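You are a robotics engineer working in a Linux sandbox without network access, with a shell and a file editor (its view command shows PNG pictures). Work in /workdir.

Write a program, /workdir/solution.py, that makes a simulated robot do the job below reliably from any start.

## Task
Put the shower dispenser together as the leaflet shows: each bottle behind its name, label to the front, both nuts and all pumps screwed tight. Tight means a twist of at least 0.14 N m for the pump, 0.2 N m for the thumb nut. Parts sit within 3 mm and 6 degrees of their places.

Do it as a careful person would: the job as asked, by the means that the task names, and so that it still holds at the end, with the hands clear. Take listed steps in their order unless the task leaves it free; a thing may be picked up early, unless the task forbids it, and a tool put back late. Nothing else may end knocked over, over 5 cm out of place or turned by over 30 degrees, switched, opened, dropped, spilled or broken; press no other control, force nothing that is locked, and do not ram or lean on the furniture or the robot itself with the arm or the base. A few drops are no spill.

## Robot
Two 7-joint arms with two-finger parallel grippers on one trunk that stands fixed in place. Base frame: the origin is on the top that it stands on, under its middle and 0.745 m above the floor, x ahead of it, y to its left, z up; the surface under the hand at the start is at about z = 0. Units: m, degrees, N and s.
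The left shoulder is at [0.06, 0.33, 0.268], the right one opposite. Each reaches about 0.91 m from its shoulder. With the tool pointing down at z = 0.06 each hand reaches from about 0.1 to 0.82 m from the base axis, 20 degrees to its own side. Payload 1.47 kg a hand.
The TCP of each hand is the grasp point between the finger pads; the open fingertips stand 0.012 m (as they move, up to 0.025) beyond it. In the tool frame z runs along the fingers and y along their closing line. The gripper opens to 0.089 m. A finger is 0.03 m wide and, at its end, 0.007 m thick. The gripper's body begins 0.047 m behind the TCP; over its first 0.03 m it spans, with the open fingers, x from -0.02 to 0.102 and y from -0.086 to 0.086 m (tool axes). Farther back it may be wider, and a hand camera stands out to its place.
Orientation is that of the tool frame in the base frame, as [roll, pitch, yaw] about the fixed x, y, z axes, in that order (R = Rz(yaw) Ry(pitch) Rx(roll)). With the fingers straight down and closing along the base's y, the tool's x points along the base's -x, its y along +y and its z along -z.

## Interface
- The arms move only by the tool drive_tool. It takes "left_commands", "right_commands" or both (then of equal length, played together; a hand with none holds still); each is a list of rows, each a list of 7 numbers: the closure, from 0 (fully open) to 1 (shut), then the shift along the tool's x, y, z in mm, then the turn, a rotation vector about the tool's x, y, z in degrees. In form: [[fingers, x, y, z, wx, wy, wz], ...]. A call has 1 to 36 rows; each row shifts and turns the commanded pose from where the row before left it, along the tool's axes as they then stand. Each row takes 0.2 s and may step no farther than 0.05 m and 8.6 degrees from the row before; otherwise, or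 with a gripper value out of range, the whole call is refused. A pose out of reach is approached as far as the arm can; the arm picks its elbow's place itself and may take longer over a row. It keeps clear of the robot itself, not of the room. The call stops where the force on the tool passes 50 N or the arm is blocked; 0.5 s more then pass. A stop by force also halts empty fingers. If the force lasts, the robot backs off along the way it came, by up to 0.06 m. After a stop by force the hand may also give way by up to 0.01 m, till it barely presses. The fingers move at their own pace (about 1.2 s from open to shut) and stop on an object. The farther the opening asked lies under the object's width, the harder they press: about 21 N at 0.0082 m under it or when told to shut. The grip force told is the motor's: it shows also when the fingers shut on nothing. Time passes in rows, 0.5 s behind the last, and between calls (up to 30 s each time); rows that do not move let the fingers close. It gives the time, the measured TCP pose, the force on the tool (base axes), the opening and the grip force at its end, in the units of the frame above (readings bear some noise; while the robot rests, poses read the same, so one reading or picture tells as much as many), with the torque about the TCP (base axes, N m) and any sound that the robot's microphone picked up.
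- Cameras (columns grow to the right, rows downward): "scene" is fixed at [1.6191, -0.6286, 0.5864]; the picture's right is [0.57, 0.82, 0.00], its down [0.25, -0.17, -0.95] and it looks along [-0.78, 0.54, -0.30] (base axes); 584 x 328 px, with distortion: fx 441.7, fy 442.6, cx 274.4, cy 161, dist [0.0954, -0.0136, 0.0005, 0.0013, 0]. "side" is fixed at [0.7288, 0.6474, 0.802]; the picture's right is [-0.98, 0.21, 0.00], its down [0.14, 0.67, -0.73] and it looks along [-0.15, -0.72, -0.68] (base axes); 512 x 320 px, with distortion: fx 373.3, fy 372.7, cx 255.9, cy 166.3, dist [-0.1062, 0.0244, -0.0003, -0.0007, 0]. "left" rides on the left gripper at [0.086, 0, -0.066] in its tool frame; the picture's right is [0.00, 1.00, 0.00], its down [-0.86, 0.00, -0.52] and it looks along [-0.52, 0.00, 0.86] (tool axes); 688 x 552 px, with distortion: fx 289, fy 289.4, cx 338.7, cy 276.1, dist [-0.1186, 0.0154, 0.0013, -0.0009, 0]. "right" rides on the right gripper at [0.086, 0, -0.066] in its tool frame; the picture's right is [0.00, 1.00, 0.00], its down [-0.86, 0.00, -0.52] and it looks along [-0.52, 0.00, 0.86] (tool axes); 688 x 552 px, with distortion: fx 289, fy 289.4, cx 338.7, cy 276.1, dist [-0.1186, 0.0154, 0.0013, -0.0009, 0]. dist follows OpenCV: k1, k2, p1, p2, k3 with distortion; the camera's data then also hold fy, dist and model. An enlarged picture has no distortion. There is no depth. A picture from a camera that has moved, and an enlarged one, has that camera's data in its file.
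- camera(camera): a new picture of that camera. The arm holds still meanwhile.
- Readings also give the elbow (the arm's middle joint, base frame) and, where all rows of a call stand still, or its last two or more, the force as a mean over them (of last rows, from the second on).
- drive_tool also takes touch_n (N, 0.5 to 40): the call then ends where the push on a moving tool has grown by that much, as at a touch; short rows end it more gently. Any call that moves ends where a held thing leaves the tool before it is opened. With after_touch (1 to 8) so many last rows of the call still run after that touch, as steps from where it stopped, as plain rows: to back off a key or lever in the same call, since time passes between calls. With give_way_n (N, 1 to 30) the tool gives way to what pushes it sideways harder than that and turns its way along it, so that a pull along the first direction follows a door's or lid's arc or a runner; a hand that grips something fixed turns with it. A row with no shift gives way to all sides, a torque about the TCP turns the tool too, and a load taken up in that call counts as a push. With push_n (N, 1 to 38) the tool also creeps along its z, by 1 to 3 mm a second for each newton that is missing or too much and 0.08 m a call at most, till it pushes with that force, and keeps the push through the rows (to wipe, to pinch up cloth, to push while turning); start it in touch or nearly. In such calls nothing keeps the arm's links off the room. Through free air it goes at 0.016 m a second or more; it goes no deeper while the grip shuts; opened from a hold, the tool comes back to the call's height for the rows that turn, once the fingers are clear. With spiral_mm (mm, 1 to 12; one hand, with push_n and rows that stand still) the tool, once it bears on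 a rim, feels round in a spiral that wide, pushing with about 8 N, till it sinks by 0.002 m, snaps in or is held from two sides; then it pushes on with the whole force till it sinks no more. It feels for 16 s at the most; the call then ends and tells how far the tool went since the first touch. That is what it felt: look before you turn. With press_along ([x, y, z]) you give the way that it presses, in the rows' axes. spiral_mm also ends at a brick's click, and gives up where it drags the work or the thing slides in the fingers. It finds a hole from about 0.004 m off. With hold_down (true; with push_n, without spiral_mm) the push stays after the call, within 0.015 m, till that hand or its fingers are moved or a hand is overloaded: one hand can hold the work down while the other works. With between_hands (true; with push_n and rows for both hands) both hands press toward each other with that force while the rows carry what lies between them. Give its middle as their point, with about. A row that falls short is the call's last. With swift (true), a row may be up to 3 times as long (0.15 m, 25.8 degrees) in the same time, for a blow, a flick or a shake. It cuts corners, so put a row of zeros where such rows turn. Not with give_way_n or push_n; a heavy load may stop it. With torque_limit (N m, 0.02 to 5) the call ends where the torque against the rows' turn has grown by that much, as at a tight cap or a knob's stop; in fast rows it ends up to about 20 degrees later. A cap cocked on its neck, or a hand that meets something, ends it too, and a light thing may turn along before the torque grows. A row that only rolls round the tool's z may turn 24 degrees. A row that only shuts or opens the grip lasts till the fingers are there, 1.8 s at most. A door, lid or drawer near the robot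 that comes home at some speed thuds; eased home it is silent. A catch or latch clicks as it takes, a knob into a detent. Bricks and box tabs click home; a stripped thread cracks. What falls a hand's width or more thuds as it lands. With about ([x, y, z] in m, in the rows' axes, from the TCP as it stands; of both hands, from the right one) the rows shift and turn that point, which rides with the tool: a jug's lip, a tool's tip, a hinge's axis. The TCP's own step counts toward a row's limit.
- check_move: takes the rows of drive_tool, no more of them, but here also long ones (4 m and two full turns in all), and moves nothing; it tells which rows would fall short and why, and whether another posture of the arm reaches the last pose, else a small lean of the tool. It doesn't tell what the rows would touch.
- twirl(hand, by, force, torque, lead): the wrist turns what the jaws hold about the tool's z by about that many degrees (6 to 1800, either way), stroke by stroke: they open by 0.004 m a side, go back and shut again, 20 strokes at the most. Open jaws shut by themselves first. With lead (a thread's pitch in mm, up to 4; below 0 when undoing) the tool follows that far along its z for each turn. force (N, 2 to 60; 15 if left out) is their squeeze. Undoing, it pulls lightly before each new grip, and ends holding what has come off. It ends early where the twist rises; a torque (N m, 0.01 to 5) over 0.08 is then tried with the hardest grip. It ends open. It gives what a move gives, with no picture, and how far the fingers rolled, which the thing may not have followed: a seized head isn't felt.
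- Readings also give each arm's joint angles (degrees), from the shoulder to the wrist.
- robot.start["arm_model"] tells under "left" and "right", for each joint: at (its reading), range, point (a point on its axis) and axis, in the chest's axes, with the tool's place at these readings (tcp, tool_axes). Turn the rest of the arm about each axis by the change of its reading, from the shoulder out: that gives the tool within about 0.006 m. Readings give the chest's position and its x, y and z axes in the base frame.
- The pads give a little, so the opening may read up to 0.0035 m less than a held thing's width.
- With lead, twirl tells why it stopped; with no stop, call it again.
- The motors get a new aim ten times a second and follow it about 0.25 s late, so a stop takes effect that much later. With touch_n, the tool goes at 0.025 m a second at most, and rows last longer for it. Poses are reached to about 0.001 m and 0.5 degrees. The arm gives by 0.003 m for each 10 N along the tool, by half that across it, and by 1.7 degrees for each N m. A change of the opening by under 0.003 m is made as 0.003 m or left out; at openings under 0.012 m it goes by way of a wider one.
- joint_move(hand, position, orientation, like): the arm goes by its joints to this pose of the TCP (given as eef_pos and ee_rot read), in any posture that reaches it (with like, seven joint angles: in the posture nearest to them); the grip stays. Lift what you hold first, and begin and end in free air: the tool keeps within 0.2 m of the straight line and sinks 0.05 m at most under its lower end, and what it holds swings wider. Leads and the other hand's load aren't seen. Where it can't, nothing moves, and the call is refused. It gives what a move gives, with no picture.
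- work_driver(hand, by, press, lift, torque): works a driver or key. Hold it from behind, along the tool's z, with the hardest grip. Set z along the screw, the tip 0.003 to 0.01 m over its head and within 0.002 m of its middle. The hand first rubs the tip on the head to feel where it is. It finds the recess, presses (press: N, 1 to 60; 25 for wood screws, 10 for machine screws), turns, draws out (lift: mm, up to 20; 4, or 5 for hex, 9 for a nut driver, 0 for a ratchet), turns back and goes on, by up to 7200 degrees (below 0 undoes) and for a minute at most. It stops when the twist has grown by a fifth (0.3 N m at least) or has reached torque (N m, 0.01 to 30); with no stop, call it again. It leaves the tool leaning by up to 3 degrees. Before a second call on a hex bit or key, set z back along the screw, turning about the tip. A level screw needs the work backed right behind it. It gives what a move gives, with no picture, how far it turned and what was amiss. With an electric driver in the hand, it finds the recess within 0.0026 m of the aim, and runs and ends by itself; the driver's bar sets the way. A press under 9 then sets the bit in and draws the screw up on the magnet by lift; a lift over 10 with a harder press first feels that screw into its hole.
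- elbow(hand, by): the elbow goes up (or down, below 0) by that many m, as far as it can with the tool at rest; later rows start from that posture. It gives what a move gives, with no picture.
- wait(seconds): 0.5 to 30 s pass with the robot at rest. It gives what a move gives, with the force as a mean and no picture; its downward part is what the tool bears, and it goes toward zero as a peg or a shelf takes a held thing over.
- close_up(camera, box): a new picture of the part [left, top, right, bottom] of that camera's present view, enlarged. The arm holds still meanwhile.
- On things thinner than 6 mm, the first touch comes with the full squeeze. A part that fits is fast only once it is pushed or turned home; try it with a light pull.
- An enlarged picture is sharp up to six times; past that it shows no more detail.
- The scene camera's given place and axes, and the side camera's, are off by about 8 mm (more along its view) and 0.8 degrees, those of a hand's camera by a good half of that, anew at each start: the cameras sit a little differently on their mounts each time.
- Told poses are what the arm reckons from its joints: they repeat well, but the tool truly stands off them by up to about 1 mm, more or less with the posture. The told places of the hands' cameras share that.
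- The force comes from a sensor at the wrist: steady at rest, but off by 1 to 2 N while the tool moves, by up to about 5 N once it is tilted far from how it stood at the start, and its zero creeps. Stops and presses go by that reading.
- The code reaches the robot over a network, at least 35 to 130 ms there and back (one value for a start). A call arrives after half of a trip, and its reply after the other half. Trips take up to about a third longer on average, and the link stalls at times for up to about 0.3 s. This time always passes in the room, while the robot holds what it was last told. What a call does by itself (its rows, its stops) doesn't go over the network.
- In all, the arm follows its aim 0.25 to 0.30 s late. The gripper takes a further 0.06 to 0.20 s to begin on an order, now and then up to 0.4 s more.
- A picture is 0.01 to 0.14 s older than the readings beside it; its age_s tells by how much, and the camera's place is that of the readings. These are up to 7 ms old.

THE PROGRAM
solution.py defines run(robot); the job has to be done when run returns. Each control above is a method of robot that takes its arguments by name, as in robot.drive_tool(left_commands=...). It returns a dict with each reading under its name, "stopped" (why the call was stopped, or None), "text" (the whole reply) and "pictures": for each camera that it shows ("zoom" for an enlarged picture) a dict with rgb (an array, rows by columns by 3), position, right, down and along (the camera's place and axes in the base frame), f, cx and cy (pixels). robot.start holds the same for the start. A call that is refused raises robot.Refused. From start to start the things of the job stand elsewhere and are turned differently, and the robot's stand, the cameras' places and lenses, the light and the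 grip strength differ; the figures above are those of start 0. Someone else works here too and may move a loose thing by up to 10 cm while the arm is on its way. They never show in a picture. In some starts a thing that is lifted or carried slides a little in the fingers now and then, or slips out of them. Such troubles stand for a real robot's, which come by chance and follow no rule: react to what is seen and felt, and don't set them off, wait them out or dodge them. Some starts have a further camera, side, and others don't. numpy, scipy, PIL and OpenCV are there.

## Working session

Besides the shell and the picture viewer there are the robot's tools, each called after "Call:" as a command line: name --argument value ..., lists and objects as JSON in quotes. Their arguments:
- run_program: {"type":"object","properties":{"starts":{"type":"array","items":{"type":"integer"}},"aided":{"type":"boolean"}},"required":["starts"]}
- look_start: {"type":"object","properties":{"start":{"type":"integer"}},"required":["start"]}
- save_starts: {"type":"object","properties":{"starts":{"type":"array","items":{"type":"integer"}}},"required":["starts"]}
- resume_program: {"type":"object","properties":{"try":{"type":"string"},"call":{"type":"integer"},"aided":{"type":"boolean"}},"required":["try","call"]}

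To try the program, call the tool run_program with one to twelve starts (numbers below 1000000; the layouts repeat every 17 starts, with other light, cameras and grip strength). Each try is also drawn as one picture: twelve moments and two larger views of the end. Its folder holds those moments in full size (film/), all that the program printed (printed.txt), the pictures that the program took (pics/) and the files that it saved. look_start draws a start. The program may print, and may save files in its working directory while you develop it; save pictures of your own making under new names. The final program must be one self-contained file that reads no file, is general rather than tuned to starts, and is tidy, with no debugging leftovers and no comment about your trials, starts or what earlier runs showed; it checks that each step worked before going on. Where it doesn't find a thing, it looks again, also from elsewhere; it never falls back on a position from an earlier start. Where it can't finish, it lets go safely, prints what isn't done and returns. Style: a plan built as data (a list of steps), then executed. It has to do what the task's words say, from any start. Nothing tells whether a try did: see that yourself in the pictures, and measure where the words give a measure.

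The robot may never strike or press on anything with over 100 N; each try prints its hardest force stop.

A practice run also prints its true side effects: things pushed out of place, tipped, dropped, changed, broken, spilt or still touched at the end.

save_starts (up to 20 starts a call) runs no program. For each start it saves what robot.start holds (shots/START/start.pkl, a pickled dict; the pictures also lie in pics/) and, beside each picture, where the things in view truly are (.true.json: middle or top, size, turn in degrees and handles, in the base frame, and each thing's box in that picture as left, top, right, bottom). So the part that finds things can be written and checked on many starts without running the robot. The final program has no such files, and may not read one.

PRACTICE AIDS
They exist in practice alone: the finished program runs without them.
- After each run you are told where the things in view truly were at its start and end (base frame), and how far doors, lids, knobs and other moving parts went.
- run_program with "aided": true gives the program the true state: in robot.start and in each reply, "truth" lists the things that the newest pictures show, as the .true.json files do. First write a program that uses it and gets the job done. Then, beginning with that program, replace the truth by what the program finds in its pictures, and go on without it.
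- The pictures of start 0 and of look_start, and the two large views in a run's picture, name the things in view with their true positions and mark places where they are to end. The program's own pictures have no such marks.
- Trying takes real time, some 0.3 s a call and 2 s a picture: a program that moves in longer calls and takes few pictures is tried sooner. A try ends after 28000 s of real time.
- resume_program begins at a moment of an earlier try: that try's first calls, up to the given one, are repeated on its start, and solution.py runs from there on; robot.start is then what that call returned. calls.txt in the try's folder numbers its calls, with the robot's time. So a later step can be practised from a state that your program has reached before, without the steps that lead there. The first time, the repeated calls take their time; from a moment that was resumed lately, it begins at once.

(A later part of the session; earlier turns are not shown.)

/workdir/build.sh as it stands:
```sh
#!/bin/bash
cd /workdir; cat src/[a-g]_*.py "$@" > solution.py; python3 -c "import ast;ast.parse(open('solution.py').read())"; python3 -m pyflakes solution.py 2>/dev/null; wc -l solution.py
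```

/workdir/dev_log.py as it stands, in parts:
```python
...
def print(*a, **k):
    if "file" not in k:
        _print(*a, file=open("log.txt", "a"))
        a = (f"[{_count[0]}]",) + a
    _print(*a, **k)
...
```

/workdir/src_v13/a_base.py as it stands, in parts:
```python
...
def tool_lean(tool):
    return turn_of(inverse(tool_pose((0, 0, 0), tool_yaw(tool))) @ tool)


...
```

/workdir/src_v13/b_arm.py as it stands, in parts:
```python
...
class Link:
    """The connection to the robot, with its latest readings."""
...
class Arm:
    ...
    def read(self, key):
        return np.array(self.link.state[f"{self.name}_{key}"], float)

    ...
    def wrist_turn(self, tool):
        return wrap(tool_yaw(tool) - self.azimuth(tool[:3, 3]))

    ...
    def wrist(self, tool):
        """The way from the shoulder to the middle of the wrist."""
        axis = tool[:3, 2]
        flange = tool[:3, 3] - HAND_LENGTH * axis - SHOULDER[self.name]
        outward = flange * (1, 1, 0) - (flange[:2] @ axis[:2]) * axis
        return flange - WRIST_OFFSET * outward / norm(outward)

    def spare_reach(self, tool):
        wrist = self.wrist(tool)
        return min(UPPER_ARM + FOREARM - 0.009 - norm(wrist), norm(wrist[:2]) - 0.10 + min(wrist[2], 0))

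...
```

```bash
cd /workdir && cat > dev_exp5.py <<'EOF'


def run(robot):
    link = Link(robot); arm = Arm(link, "right"); arm.closure = 1.0
    def say(t): print(t, np.round(arm.position, 3).tolist(), "yaw", round(arm.wrist_turn(arm.tool)), "lean", tool_lean(arm.tool).round().tolist(), "j", arm.read("joint angles").round().tolist(), "wrist", np.round(arm.wrist(arm.tool), 3).tolist(), "spare", round(arm.spare_reach(arm.tool), 3), "op", arm.opening)
    say("start")
    print([x for x in robot.start["text"].split("\n") if not x.startswith(("t:", "left", "right_", "chest"))])
EOF
./build.sh dev_exp5.py
```

```text
2065 solution.py
```

Call:
resume_program --try "053_start159" --call 118

```text
start 159: the program ran to its end; ended at 261 s after 0 calls; force stops 0; side effects: sd shampoo is still touched; picture: runs/055_start159/film.png
truly, at the start (base frame, m): shampoo bottle middle [0.263, -0.175, 0.075], turned 51.0 degrees; shower gel bottle middle [0.221, -0.064, 0.075], turned 56.0 degrees; hand soap bottle middle [0.286, -0.28, 0.075], turned 49.0 degrees; locking bar middle [0.513, -0.06, 0.024], turned 45.0 degrees; pump middle [0.695, 0.15, 0.091], turned 135.0 degrees; pump middle [0.642, 0.203, 0.091], turned 135.0 degrees; pump middle [0.588, 0.256, 0.091], turned 135.0 degrees; thumb nut middle [0.644, 0.093, 0.017], turned 11.0 degrees; thumb nut middle [0.587, 0.134, 0.017], turned 45.0 degrees; shower dispenser leaflet middle [0.269, 0.297, 0.133], turned 67.0 degrees; dispenser holder middle [0.414, 0.039, 0.077], turned 45.0 degrees; beige work board middle [0.445, 0.007, 0.061], turned 45.0 degrees
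truly, at the end (base frame, m): shampoo bottle middle [0.176, -0.181, 0.353], turned 146.0 degrees; shower gel bottle middle [0.221, -0.064, 0.075], turned 56.0 degrees; hand soap bottle middle [0.286, -0.28, 0.075], turned 49.0 degrees; locking bar middle [0.513, -0.06, 0.024], turned 45.0 degrees; pump middle [0.695, 0.15, 0.091], turned 135.0 degrees; pump middle [0.642, 0.203, 0.091], turned 135.0 degrees; pump middle [0.588, 0.256, 0.091], turned 135.0 degrees; thumb nut middle [0.644, 0.093, 0.017], turned 11.0 degrees; thumb nut middle [0.587, 0.134, 0.017], turned 45.0 degrees; shower dispenser leaflet middle [0.269, 0.297, 0.133], turned 67.0 degrees
start [0.108, -0.169, 0.36] yaw -83 lean [0.0, 60.0, -0.0] j [114.0, -42.0, 15.0, 144.0, -36.0, 119.0, 126.0] wrist [-0.155, 0.131, 0.249] spare 0.103 op 0.0231
["right joints allow a turn about the tool's z of: [130.0, -330.0]"]
```

Call:
resume_program --try "053_start159" --call 297

```text
start 159: the program ran to its end; ended at 626 s after 0 calls; force stops 0; side effects: none; picture: runs/056_start159/film.png
truly, at the start (base frame, m): shampoo bottle middle [0.263, -0.175, 0.075], turned 51.0 degrees; shower gel bottle middle [0.221, -0.064, 0.075], turned 56.0 degrees; hand soap bottle middle [0.286, -0.28, 0.075], turned 49.0 degrees; locking bar middle [0.513, -0.06, 0.024], turned 45.0 degrees; pump middle [0.695, 0.15, 0.091], turned 135.0 degrees; pump middle [0.642, 0.203, 0.091], turned 135.0 degrees; pump middle [0.588, 0.256, 0.091], turned 135.0 degrees; thumb nut middle [0.644, 0.093, 0.017], turned 11.0 degrees; thumb nut middle [0.587, 0.134, 0.017], turned 45.0 degrees; shower dispenser leaflet middle [0.269, 0.297, 0.133], turned 67.0 degrees; dispenser holder middle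 [0.414, 0.039, 0.077], turned 45.0 degrees; beige work board middle [0.445, 0.007, 0.061], turned 45.0 degrees
truly, at the end (base frame, m): shampoo bottle middle [0.364, -0.01, 0.087], turned 45.0 degrees; shower gel bottle middle [0.407, 0.047, 0.098], turned 45.0 degrees; hand soap bottle middle [0.286, -0.28, 0.075], turned 49.0 degrees; locking bar middle [0.513, -0.06, 0.024], turned 45.0 degrees; pump middle [0.695, 0.15, 0.091], turned 135.0 degrees; pump middle [0.642, 0.203, 0.091], turned 135.0 degrees; pump middle [0.588, 0.256, 0.091], turned 135.0 degrees; thumb nut middle [0.644, 0.093, 0.017], turned 11.0 degrees; thumb nut middle [0.587, 0.134, 0.017], turned 45.0 degrees; shower dispenser leaflet middle [0.269, 0.297, 0.133], turned 67.0 degrees
start [0.138, -0.151, 0.36] yaw -66 lean [0.0, -0.0, -0.0] j [63.0, -55.0, 1.0, 136.0, 1.0, 98.0, 64.0] wrist [0.047, 0.108, 0.338] spare 0.018 op 0.0
[]
```

```bash
cd /workdir && ./build.sh && md5sum solution.py final_v13.py && wc -l src/*.py
```

```text
2058 solution.py
03e7822f9d7e2b3cc494387f700de1fc  solution.py
03e7822f9d7e2b3cc494387f700de1fc  final_v13.py
   137 src/a_base.py
   212 src/b_arm.py
    93 src/c_space.py
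   378 src/d_sight.py
   409 src/e_bench.py
   520 src/f_hands.py
   309 src/g_job.py
  2058 total
```

```bash
cd /workdir && cat src/a_base.py src/b_arm.py src/c_space.py
```

```text
"""Assemble the shower dispenser: three bottles, the locking bar, two thumb nuts, three pumps.

Poses are 4x4 matrices in the base frame. A part's frame has its origin under the middle of its
foot, z up and x toward its front (name plates, label, nozzle). Lengths in m, angles in degrees.
"""
from contextlib import suppress
from dataclasses import dataclass, replace
from functools import cache
from itertools import cycle, islice, permutations, product

import cv2
import numpy as np
from scipy.spatial import ConvexHull
from scipy.spatial.transform import Rotation

# ---------------------------------------------------------------- dimensions of the kit

BOARD_TOP = 0.009
BASE_HALF, BASE_TOP = (0.045, 0.140), 0.012
POCKET_YS, POCKET_HALF, POCKET_TOP = (-0.07, 0.0, 0.07), 0.031, 0.037
POST_YS, POST_RADIUS, POST_TOP, STUD_TOP = (-0.122, 0.122), 0.007, 0.117, 0.136
BOTTLE_HALF, BOTTLE_SHOULDER, BOTTLE_TOP = 0.025, 0.105, 0.131
NECK_RADIUS, MOUTH_RADIUS = 0.012, 0.0095
BAR_HALF, BAR_THICK, BAR_REST = (0.022, 0.137), 0.006, 0.012
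NUT_RADIUS, NUT_HEIGHT = 0.0123, 0.016
COLLAR_RADIUS, COLLAR_HEIGHT, HEAD_RADIUS, PUMP_TOP = 0.016, 0.016, 0.0113, 0.040
NOZZLE_REACH, BARREL_RADIUS, TUBE_RADIUS, TUBE_LENGTH = 0.032, 0.0057, 0.003, 0.100
RACK_HALF, RACK_ENDS, RACK_SHELF, RACK_TOP = 0.021, (-0.118, 0.118), 0.036, 0.112
COLLAR_SEAT = 0.1192
LEAFLET_HALF, LEAFLET_HEIGHT, LEAFLET_LEAN = 0.21, 0.30, 30


@dataclass(frozen=True)
class Thread:
    """Its pitch, the turn from its start until it is tight, the twist to feel, and the last pull after that."""
    pitch: float
    travel: float
    twist: float
    last_pull: int

    @property
    def depth(self):
        return self.pitch * self.travel / 360


THREADS = {"nut": Thread(0.001, 2160, 0.22, 75), "pump": Thread(0.003, 714, 0.17, 9)}

# ---------------------------------------------------------------- the robot

FULL_OPENING = 0.0888
SHOULDER = {"left": np.array([0.06, 0.33, 0.268]), "right": np.array([0.06, -0.33, 0.268])}
UPPER_ARM, FOREARM, WRIST_OFFSET, HAND_LENGTH = 0.298, 0.351, 0.076, 0.247
CAMERA = np.array([0.086, 0.0, -0.066])
WRIST_RANGE = 150
UP = np.array([0.0, 0.0, 1.0])
SIX_WAYS = np.vstack([np.eye(3), -np.eye(3)])
DOWN = np.diag([1.0, -1.0, -1.0, 1.0])


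class Setback(Exception):
    """A step did not work out this time; it may be tried again."""


class Refusal(Setback):
    """The robot turned a call down, so nothing has moved."""


def wrap(angle):
    return (angle + 180) % 360 - 180


def norm(vector):
    return float(np.linalg.norm(vector))


def pose(position=(0, 0, 0), turn=(0, 0, 0)):
    """Pose from a position and a rotation vector."""
    out = np.eye(4)
    out[:3, :3] = cv2.Rodrigues(np.radians(np.array(turn, float)))[0]
    out[:3, 3] = position
    return out


def upright(position, yaw):
    return pose(position, (0, 0, yaw))


def raised(frame, height):
    return pose(UP * height) @ frame


def inverse(frame):
    return np.linalg.inv(frame)


def apply(frame, points):
    return np.asarray(points, float) @ frame[:3, :3].T + frame[:3, 3]


def turn_of(frame):
    return Rotation.from_matrix(frame[:3, :3]).as_rotvec(degrees=True)


def heading(frame):
    """Turn about the vertical that is left when the tilt is taken out."""
    return float(np.degrees(np.arctan2(frame[1, 0] - frame[0, 1], frame[0, 0] + frame[1, 1])))


def bearing(vector):
    return float(np.degrees(np.arctan2(vector[1], vector[0])))


def tilt(frame):
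    return float(np.degrees(np.arccos(np.clip(frame[2, 2], -1, 1))))


def tool_pose(position, yaw, lean=(0, 0, 0)):
    """Fingers down, the camera toward yaw, then leant about the tool's own axes."""
    return upright(position, yaw) @ DOWN @ pose(turn=lean)


def tool_yaw(tool):
    return heading(tool @ DOWN)


def tool_lean(tool):
    return turn_of(inverse(tool_pose((0, 0, 0), tool_yaw(tool))) @ tool)


def leant(tool):
    return tilt(tool @ DOWN)


def fingertip_reach(opening):
    """How far the fingertips stand beyond the TCP; the linkage swings on an arc."""
    return -0.0308 + np.sqrt(0.055 ** 2 - ((opening - 0.018) / 2) ** 2)


# ---------------------------------------------------------------- moving

class Link:
    """The connection to the robot, with its latest readings."""

    def __init__(self, robot):
        self.robot = robot
        self.state = dict(robot.start)

    def act(self, control, **arguments):
        try:
            reply = getattr(self.robot, control)(**arguments)
        except self.robot.Refused as refusal:
            raise Refusal(f"{control} was refused: {refusal}") from None
        self.state.update(reply)
        return reply


class Offset:
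    """How far a tool truly stands from where its arm reckons it to be."""

    def __init__(self):
        self.frame = np.eye(4)


class Arm:
    def __init__(self, link, name):
        self.link, self.name = link, name
        self.side = 1 if name == "left" else -1
        self.closure = 0.0
        self.offset, self.lens = Offset(), Lens()
        self.aim = self.tool

    def read(self, key):
        return np.array(self.link.state[f"{self.name}_{key}"], float)

    @property
    def tool(self):
        turn = Rotation.from_euler("xyz", self.read("ee_rot"), degrees=True)
        return pose(self.position, turn.as_rotvec(degrees=True))

    @property
    def position(self):
        return apply(self.offset.frame, self.read("eef_pos"))

    @property
    def opening(self):
        return float(self.read("opening"))

    def azimuth(self, position):
        """The tool's yaw at which the last joint is in the middle of its range."""
        return bearing(position - SHOULDER[self.name])

    def wrist_turn(self, tool):
        return wrap(tool_yaw(tool) - self.azimuth(tool[:3, 3]))

    @property
    def yaw(self):
        """The aimed yaw, counted on past a half turn as the last joint counts it."""
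        rough = self.azimuth(self.position) + self.side * self.read("joint angles")[6]
        return rough + wrap(tool_yaw(self.aim) - rough)

    def wrist(self, tool):
        """The way from the shoulder to the middle of the wrist."""
        axis = tool[:3, 2]
        flange = tool[:3, 3] - HAND_LENGTH * axis - SHOULDER[self.name]
        outward = flange * (1, 1, 0) - (flange[:2] @ axis[:2]) * axis
        return flange - WRIST_OFFSET * outward / norm(outward)

    def spare_reach(self, tool):
        wrist = self.wrist(tool)
        return min(UPPER_ARM + FOREARM - 0.009 - norm(wrist), norm(wrist[:2]) - 0.10 + min(wrist[2], 0))

    def elbow(self, tool):
        """The way from the shoulder to the elbow when that is as high as it goes."""
        wrist = self.wrist(tool)
        way = wrist / norm(wrist)
        above = (UP - way[2] * way) / np.sqrt(1 - way[2] ** 2)
        out = (UPPER_ARM ** 2 - FOREARM ** 2 + norm(wrist) ** 2) / (2 * norm(wrist))
        return out * way + np.sqrt(max(0, UPPER_ARM ** 2 - out ** 2)) * above

    def upper_arm_axis(self, tool):
        return SHOULDER[self.name] + np.outer((0.45, 0.6, 0.8), self.elbow(tool))

    def forearm_points(self, tool):
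        """The outline of the elbow and the forearm."""
        girth = np.linspace(0.085, 0.055, 8)[:, None, None] * SIX_WAYS
        axis = SHOULDER[self.name] + np.linspace(self.elbow(tool), self.wrist(tool), 8)
        return (axis[:, None] + girth).reshape(-1, 3)

    def reaches(self, tool):
        return self.spare_reach(tool) > 0 and abs(self.wrist_turn(tool)) <= WRIST_RANGE

    def run(self, control, **arguments):
        """Call a control that leaves the aim where the tool is."""
        reply = self.link.act(control, **arguments)
        self.aim = self.tool
        return reply

    def drive(self, rows, **options):
        """Play rows of [shift in m, turn]; returns why they were stopped, or None."""
        for first in range(0, len(rows), 36):
            part = np.array(rows[first:first + 36], float)
            commands = [[self.closure, *(row[:3] * 1000).tolist(), *row[3:].tolist()] for row in part]
            aim = self.aim
            stopped = self.run("drive_tool", **{f"{self.name}_commands": commands}, **options)["stopped"]
            if stopped:
                return stopped
            for row in part:
                aim = aim @ pose(row[:3], row[3:])
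            # The readings scatter about the aim, so they correct it only in part.
            slip = inverse(self.aim) @ aim
            if norm(slip[:3, 3]) < 0.002 and norm(turn_of(slip)) < 1:
                self.aim = self.aim @ pose(0.7 * slip[:3, 3], 0.7 * turn_of(slip))
        return None

    def detour(self, first, last):
        """A waypoint that keeps a wide swing from passing close to the shoulder."""
        ends = [tool[:2, 3] - SHOULDER[self.name][:2] for tool in (first, last)]
        middle = (ends[0] + ends[1]) / 2
        radius = min(map(norm, ends))
        if norm(middle) > min(radius, 0.33) - 0.01:
            return []
        spot = np.r_[SHOULDER[self.name][:2] + middle * radius / norm(middle), first[2, 3]]
        turn = (self.wrist_turn(first) + self.wrist_turn(last)) / 2
        return [tool_pose(spot, self.azimuth(spot) + turn, (tool_lean(first) + tool_lean(last)) / 2)]

    def within_reach(self, tool):
        """The pose, drawn in toward the shoulder as far as the arm needs."""
        inward = upright((0, 0, 0), self.azimuth(tool[:3, 3]))[:3, 0] * -0.01
        for _ in range(15):
            if self.spare_reach(tool) > 0.003 or norm(tool[:2, 3] - SHOULDER[self.name][:2]) < 0.4:
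                break
            tool = pose(inward) @ tool
        return tool

    def sweep(self, targets, start, speed=0.1, spin=60, yaw=None):
        """Poses a row apart along straight legs; the wrist takes the way round that its range allows."""
        poses, here, yaw_here = [], start, self.yaw
        for target in targets:
            yaw_there = self.azimuth(target[:3, 3]) + self.wrist_turn(target) if yaw is None else yaw
            if abs(wrap(yaw_there - yaw_here)) < 20 and abs(self.wrist_turn(target)) > WRIST_RANGE:
                yaw_there = yaw_here + wrap(yaw_there - yaw_here)
            before = np.r_[here[:3, 3], yaw_here, tool_lean(here)]
            change = np.r_[target[:3, 3], yaw_there, tool_lean(target)] - before
            angle = abs(change[3]) + norm(change[4:])
            count = int(np.ceil(max(norm(change[:3]) / speed, angle / spin) / 0.2 - 1e-4))
            weights = np.r_[0.5, np.ones(count - 1), 0.5] if count > 1 else np.ones(count)
            for share in np.cumsum(weights) / weights.sum():
                values = before + share * change
                poses.append(tool_pose(values[:3], values[3], values[4:]))
            here, yaw_here = target, yaw_there
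        return poses

    def rows_through(self, targets, speed, spin, yaw=None):
        poses = [self.aim, *self.sweep(targets, self.aim, speed, spin, yaw)]
        steps = [inverse(here) @ there for here, there in zip(poses, poses[1:])]
        return [np.r_[step[:3, 3], turn_of(step)] for step in steps]

    def move(self, *targets, speed=0.2, yaw=None, brisk=False):
        """Move through free air and make sure of arriving."""
        rows = self.rows_through(targets, speed, 90 if brisk else 42, yaw)
        stopped = self.drive(rows + [np.zeros(6)] * (2 if brisk else 1), **({"swift": True} if brisk else {}))
        if not stopped and not self.stands_at(targets[-1]):
            stopped = self.drive([np.zeros(6)] * 2) or norm(self.read("contact_force")) > 8 and "it met something"
        if not stopped and not self.stands_at(targets[-1]):
            stopped = self.drive(self.rows_through(targets[-1:], 0.05, 20, yaw) + [np.zeros(6)] * 2)
        if stopped or not self.stands_at(targets[-1]):
            raise Setback(f"the {self.name} hand did not arrive ({stopped or 'out of reach'})")

    def stands_at(self, target):
        miss = inverse(target) @ self.tool
        return norm(miss[:3, 3]) < 0.003 and norm(turn_of(miss)) < 2

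    def approach(self, target, touch, speed=0.025):
        """Move slowly until something is touched; tells whether it was."""
        return self.drive(self.rows_through([target], speed, 20), touch_n=touch) is not None

    def look(self, at=None, zoom=1):
        """A picture of the hand's camera, enlarged round a point if asked."""
        view = View(self.link.act("camera", camera=self.name)["pictures"][self.name], self)
        if zoom == 1:
            return view
        size = np.array(view.rgb.shape[1::-1])
        half = size / zoom / 2
        middle = np.clip(view.pixels(at), half, size - half)
        box = [int(edge) for edge in (*(middle - half), *(middle + half))]
        return View(self.link.act("close_up", camera=self.name, box=box)["pictures"]["zoom"], self)

    def set_opening(self, opening):
        """Have the fingers go to this opening during the next move."""
        self.closure = float(np.clip(1 - opening / FULL_OPENING, 0, 1))

    def grip(self, opening=0.0):
        self.set_opening(opening)
        self.drive([np.zeros(6)])

    def swing(self, tool):
        """Go by the joints, into the posture that has the elbow up over the line from the shoulder to the wrist."""
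        like = [-self.side * bearing(self.wrist(tool)), 10, 0, 90, 0, 80, self.side * self.wrist_turn(tool)]
        told = inverse(self.offset.frame) @ tool
        self.run("joint_move", hand=self.name, position=told[:3, 3].tolist(), like=[float(angle) for angle in like],
                 orientation=Rotation.from_matrix(tool[:3, :3]).as_euler("xyz", degrees=True).tolist())
        if leant(tool) > 25:
            with suppress(Setback):
                self.run("elbow", hand=self.name, by=0.2)

    @property
    def strayed(self):
        """Whether the elbow has swung aside or the wrist has flipped."""
        return bool((np.abs(self.read("joint angles")[[2, 4]]) > (25, 90)).any())


# ---------------------------------------------------------------- free space

def block(low, high, spacing=0.01):
    """Points over the faces of a box."""
    axes = [np.linspace(a, b, max(2, int(np.ceil(abs(b - a) / spacing)) + 1)) for a, b in zip(low, high)]
    points = np.array(list(product(*axes)))
    return points[(np.isclose(points, low) | np.isclose(points, high)).any(axis=1)]


def ring(radius, z, count=24):
    angle = np.linspace(0, 2 * np.pi, count, endpoint=False)
    return np.c_[radius * np.cos(angle), radius * np.sin(angle), np.full(count, z)]


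def hand_pieces(opening):
    """The fingers, their links and the hand's body, as clouds of points in the tool frame."""
    inner, tip = opening / 2, fingertip_reach(opening)
    knuckle = np.array([0, np.interp(opening, [0, 0.045, 0.089], [0.055, 0.071, 0.087]),
                        np.interp(opening, [0, 0.045, 0.089], [-0.041, -0.047, -0.069])])
    link = np.linspace([0, inner + 0.016, tip - 0.042], knuckle, 9)
    root = np.linspace([0, inner + 0.003, tip - 0.042], [0, 0.015, -0.06], 9)
    finger = [np.vstack([block((-0.016, inner, tip - 0.04), (0.016, inner + 0.007, tip)),
                         block((-0.010, inner + 0.007, tip - 0.04), (0.010, inner + 0.013, tip - 0.01))]),
              np.vstack([bar + (x, 0, 0) for bar in (link, root) for x in np.linspace(-0.011, 0.011, 5)])]
    round_slice = np.sign(ring(1, 0, 32)) * np.abs(ring(1, 0, 32)) ** 0.6
    body = [round_slice * (np.interp(z, [-0.145, -0.047], [0.036, 0.024]), 0.051, 0) + (0, 0, z)
            for z in np.linspace(-0.145, -0.047, 8)]
    return [*finger, *[piece * (1, -1, 1) for piece in finger],
            np.vstack([*body, block((-0.02, -0.04, -0.048), (0.02, 0.04, -0.047), 0.006)])]


def hand_points(opening):
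    """The outline of the hand, with its plug, camera and wrist."""
    return np.vstack([*hand_pieces(opening), block((-0.02, -0.049, -0.048), (0.026, 0.049, -0.047), 0.012),
                      block((-0.056, -0.018, -0.119), (-0.033, 0.018, -0.081), 0.013),
                      block((0.074, -0.014, -0.097), (0.109, 0.014, -0.062), 0.007),
                      np.linspace((0.036, 0, -0.118), (0.08, 0, -0.087), 6),
                      ring(0.052, -0.16), ring(0.05, -0.20), ring(0.06, -0.24), ring(0.07, -0.30)])


def fingertips(opening):
    sides = [side * (opening / 2 + thickness) for side in (-1, 1) for thickness in (0, 0.007)]
    return np.array([(x, y, fingertip_reach(opening)) for x, y in product((-0.015, 0, 0.015), sides)])


class Box:
    def __init__(self, frame, low, high):
        low, high = np.array(low, float), np.array(high, float)
        middle = frame @ pose((low + high) / 2)
        self.into, self.half = inverse(middle), (high - low) / 2
        extent = np.abs(middle[:3, :3]) @ self.half
        self.low, self.high = middle[:3, 3] - extent, middle[:3, 3] + extent

    def distance(self, points):
        beyond = np.abs(apply(self.into, points)) - self.half
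        return np.linalg.norm(np.maximum(beyond, 0), axis=1) + np.minimum(beyond.max(axis=1), 0)


def clearance(points, boxes, enough=0.02):
    """The least distance from the points to the boxes, below zero where one is inside."""
    low, high = points.min(axis=0) - enough, points.max(axis=0) + enough
    near = [box for box in boxes if (box.low < high).all() and (box.high > low).all()]
    return min([enough] + [float(box.distance(points).min()) for box in near])


SOLIDS = {
    "bottle": [((-BOTTLE_HALF, -BOTTLE_HALF, 0), (BOTTLE_HALF, BOTTLE_HALF, BOTTLE_SHOULDER)),
               ((-NECK_RADIUS, -NECK_RADIUS, BOTTLE_SHOULDER), (NECK_RADIUS, NECK_RADIUS, BOTTLE_TOP))],
    "bar": [((-BAR_HALF[0], -BAR_HALF[1], 0), (BAR_HALF[0], BAR_HALF[1], BAR_THICK))],
    "nut": [((-0.011, -0.011, 0), (0.011, 0.011, NUT_HEIGHT))],
    "pump": [((-0.015, -0.015, 0), (0.015, 0.015, COLLAR_HEIGHT)),
             ((-0.011, -0.011, COLLAR_HEIGHT), (0.011, 0.011, PUMP_TOP)),
             ((0, -0.004, 0.032), (NOZZLE_REACH, 0.004, 0.038)),
             ((-0.003, -0.003, -TUBE_LENGTH), (0.003, 0.003, 0))],
    "holder": [((-BASE_HALF[0], -BASE_HALF[1], 0), (BASE_HALF[0], BASE_HALF[1], BASE_TOP)),
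               ((-POCKET_HALF, -0.101, 0), (POCKET_HALF, 0.101, POCKET_TOP)),
               *[((-POST_RADIUS, y - POST_RADIUS, 0), (POST_RADIUS, y + POST_RADIUS, POST_TOP)) for y in POST_YS],
               *[((-0.003, y - 0.003, 0), (0.003, y + 0.003, STUD_TOP)) for y in POST_YS]],
    "leaflet": [((-0.17, -LEAFLET_HALF - 0.01, -0.1), (0.01, LEAFLET_HALF + 0.01, LEAFLET_HEIGHT + 0.005))],
    "bar rest": [((-0.026, y - 0.007, -BAR_REST), (0.026, y + 0.007, 0)) for y in (-0.035, 0.035)],
    "rack": [((-RACK_HALF, RACK_ENDS[0], RACK_SHELF - 0.006), (RACK_HALF, RACK_ENDS[1], RACK_TOP)),
             *[((-RACK_HALF, y - 0.012 * (y > 0), 0), (RACK_HALF, y + 0.012 * (y < 0), RACK_TOP)) for y in RACK_ENDS]],
}


def solids(kind, frame):
    return [Box(frame, low, high) for low, high in SOLIDS[kind]]


def outline(kind):
    return np.vstack([block(low, high, 0.015) for low, high in SOLIDS[kind]])
```

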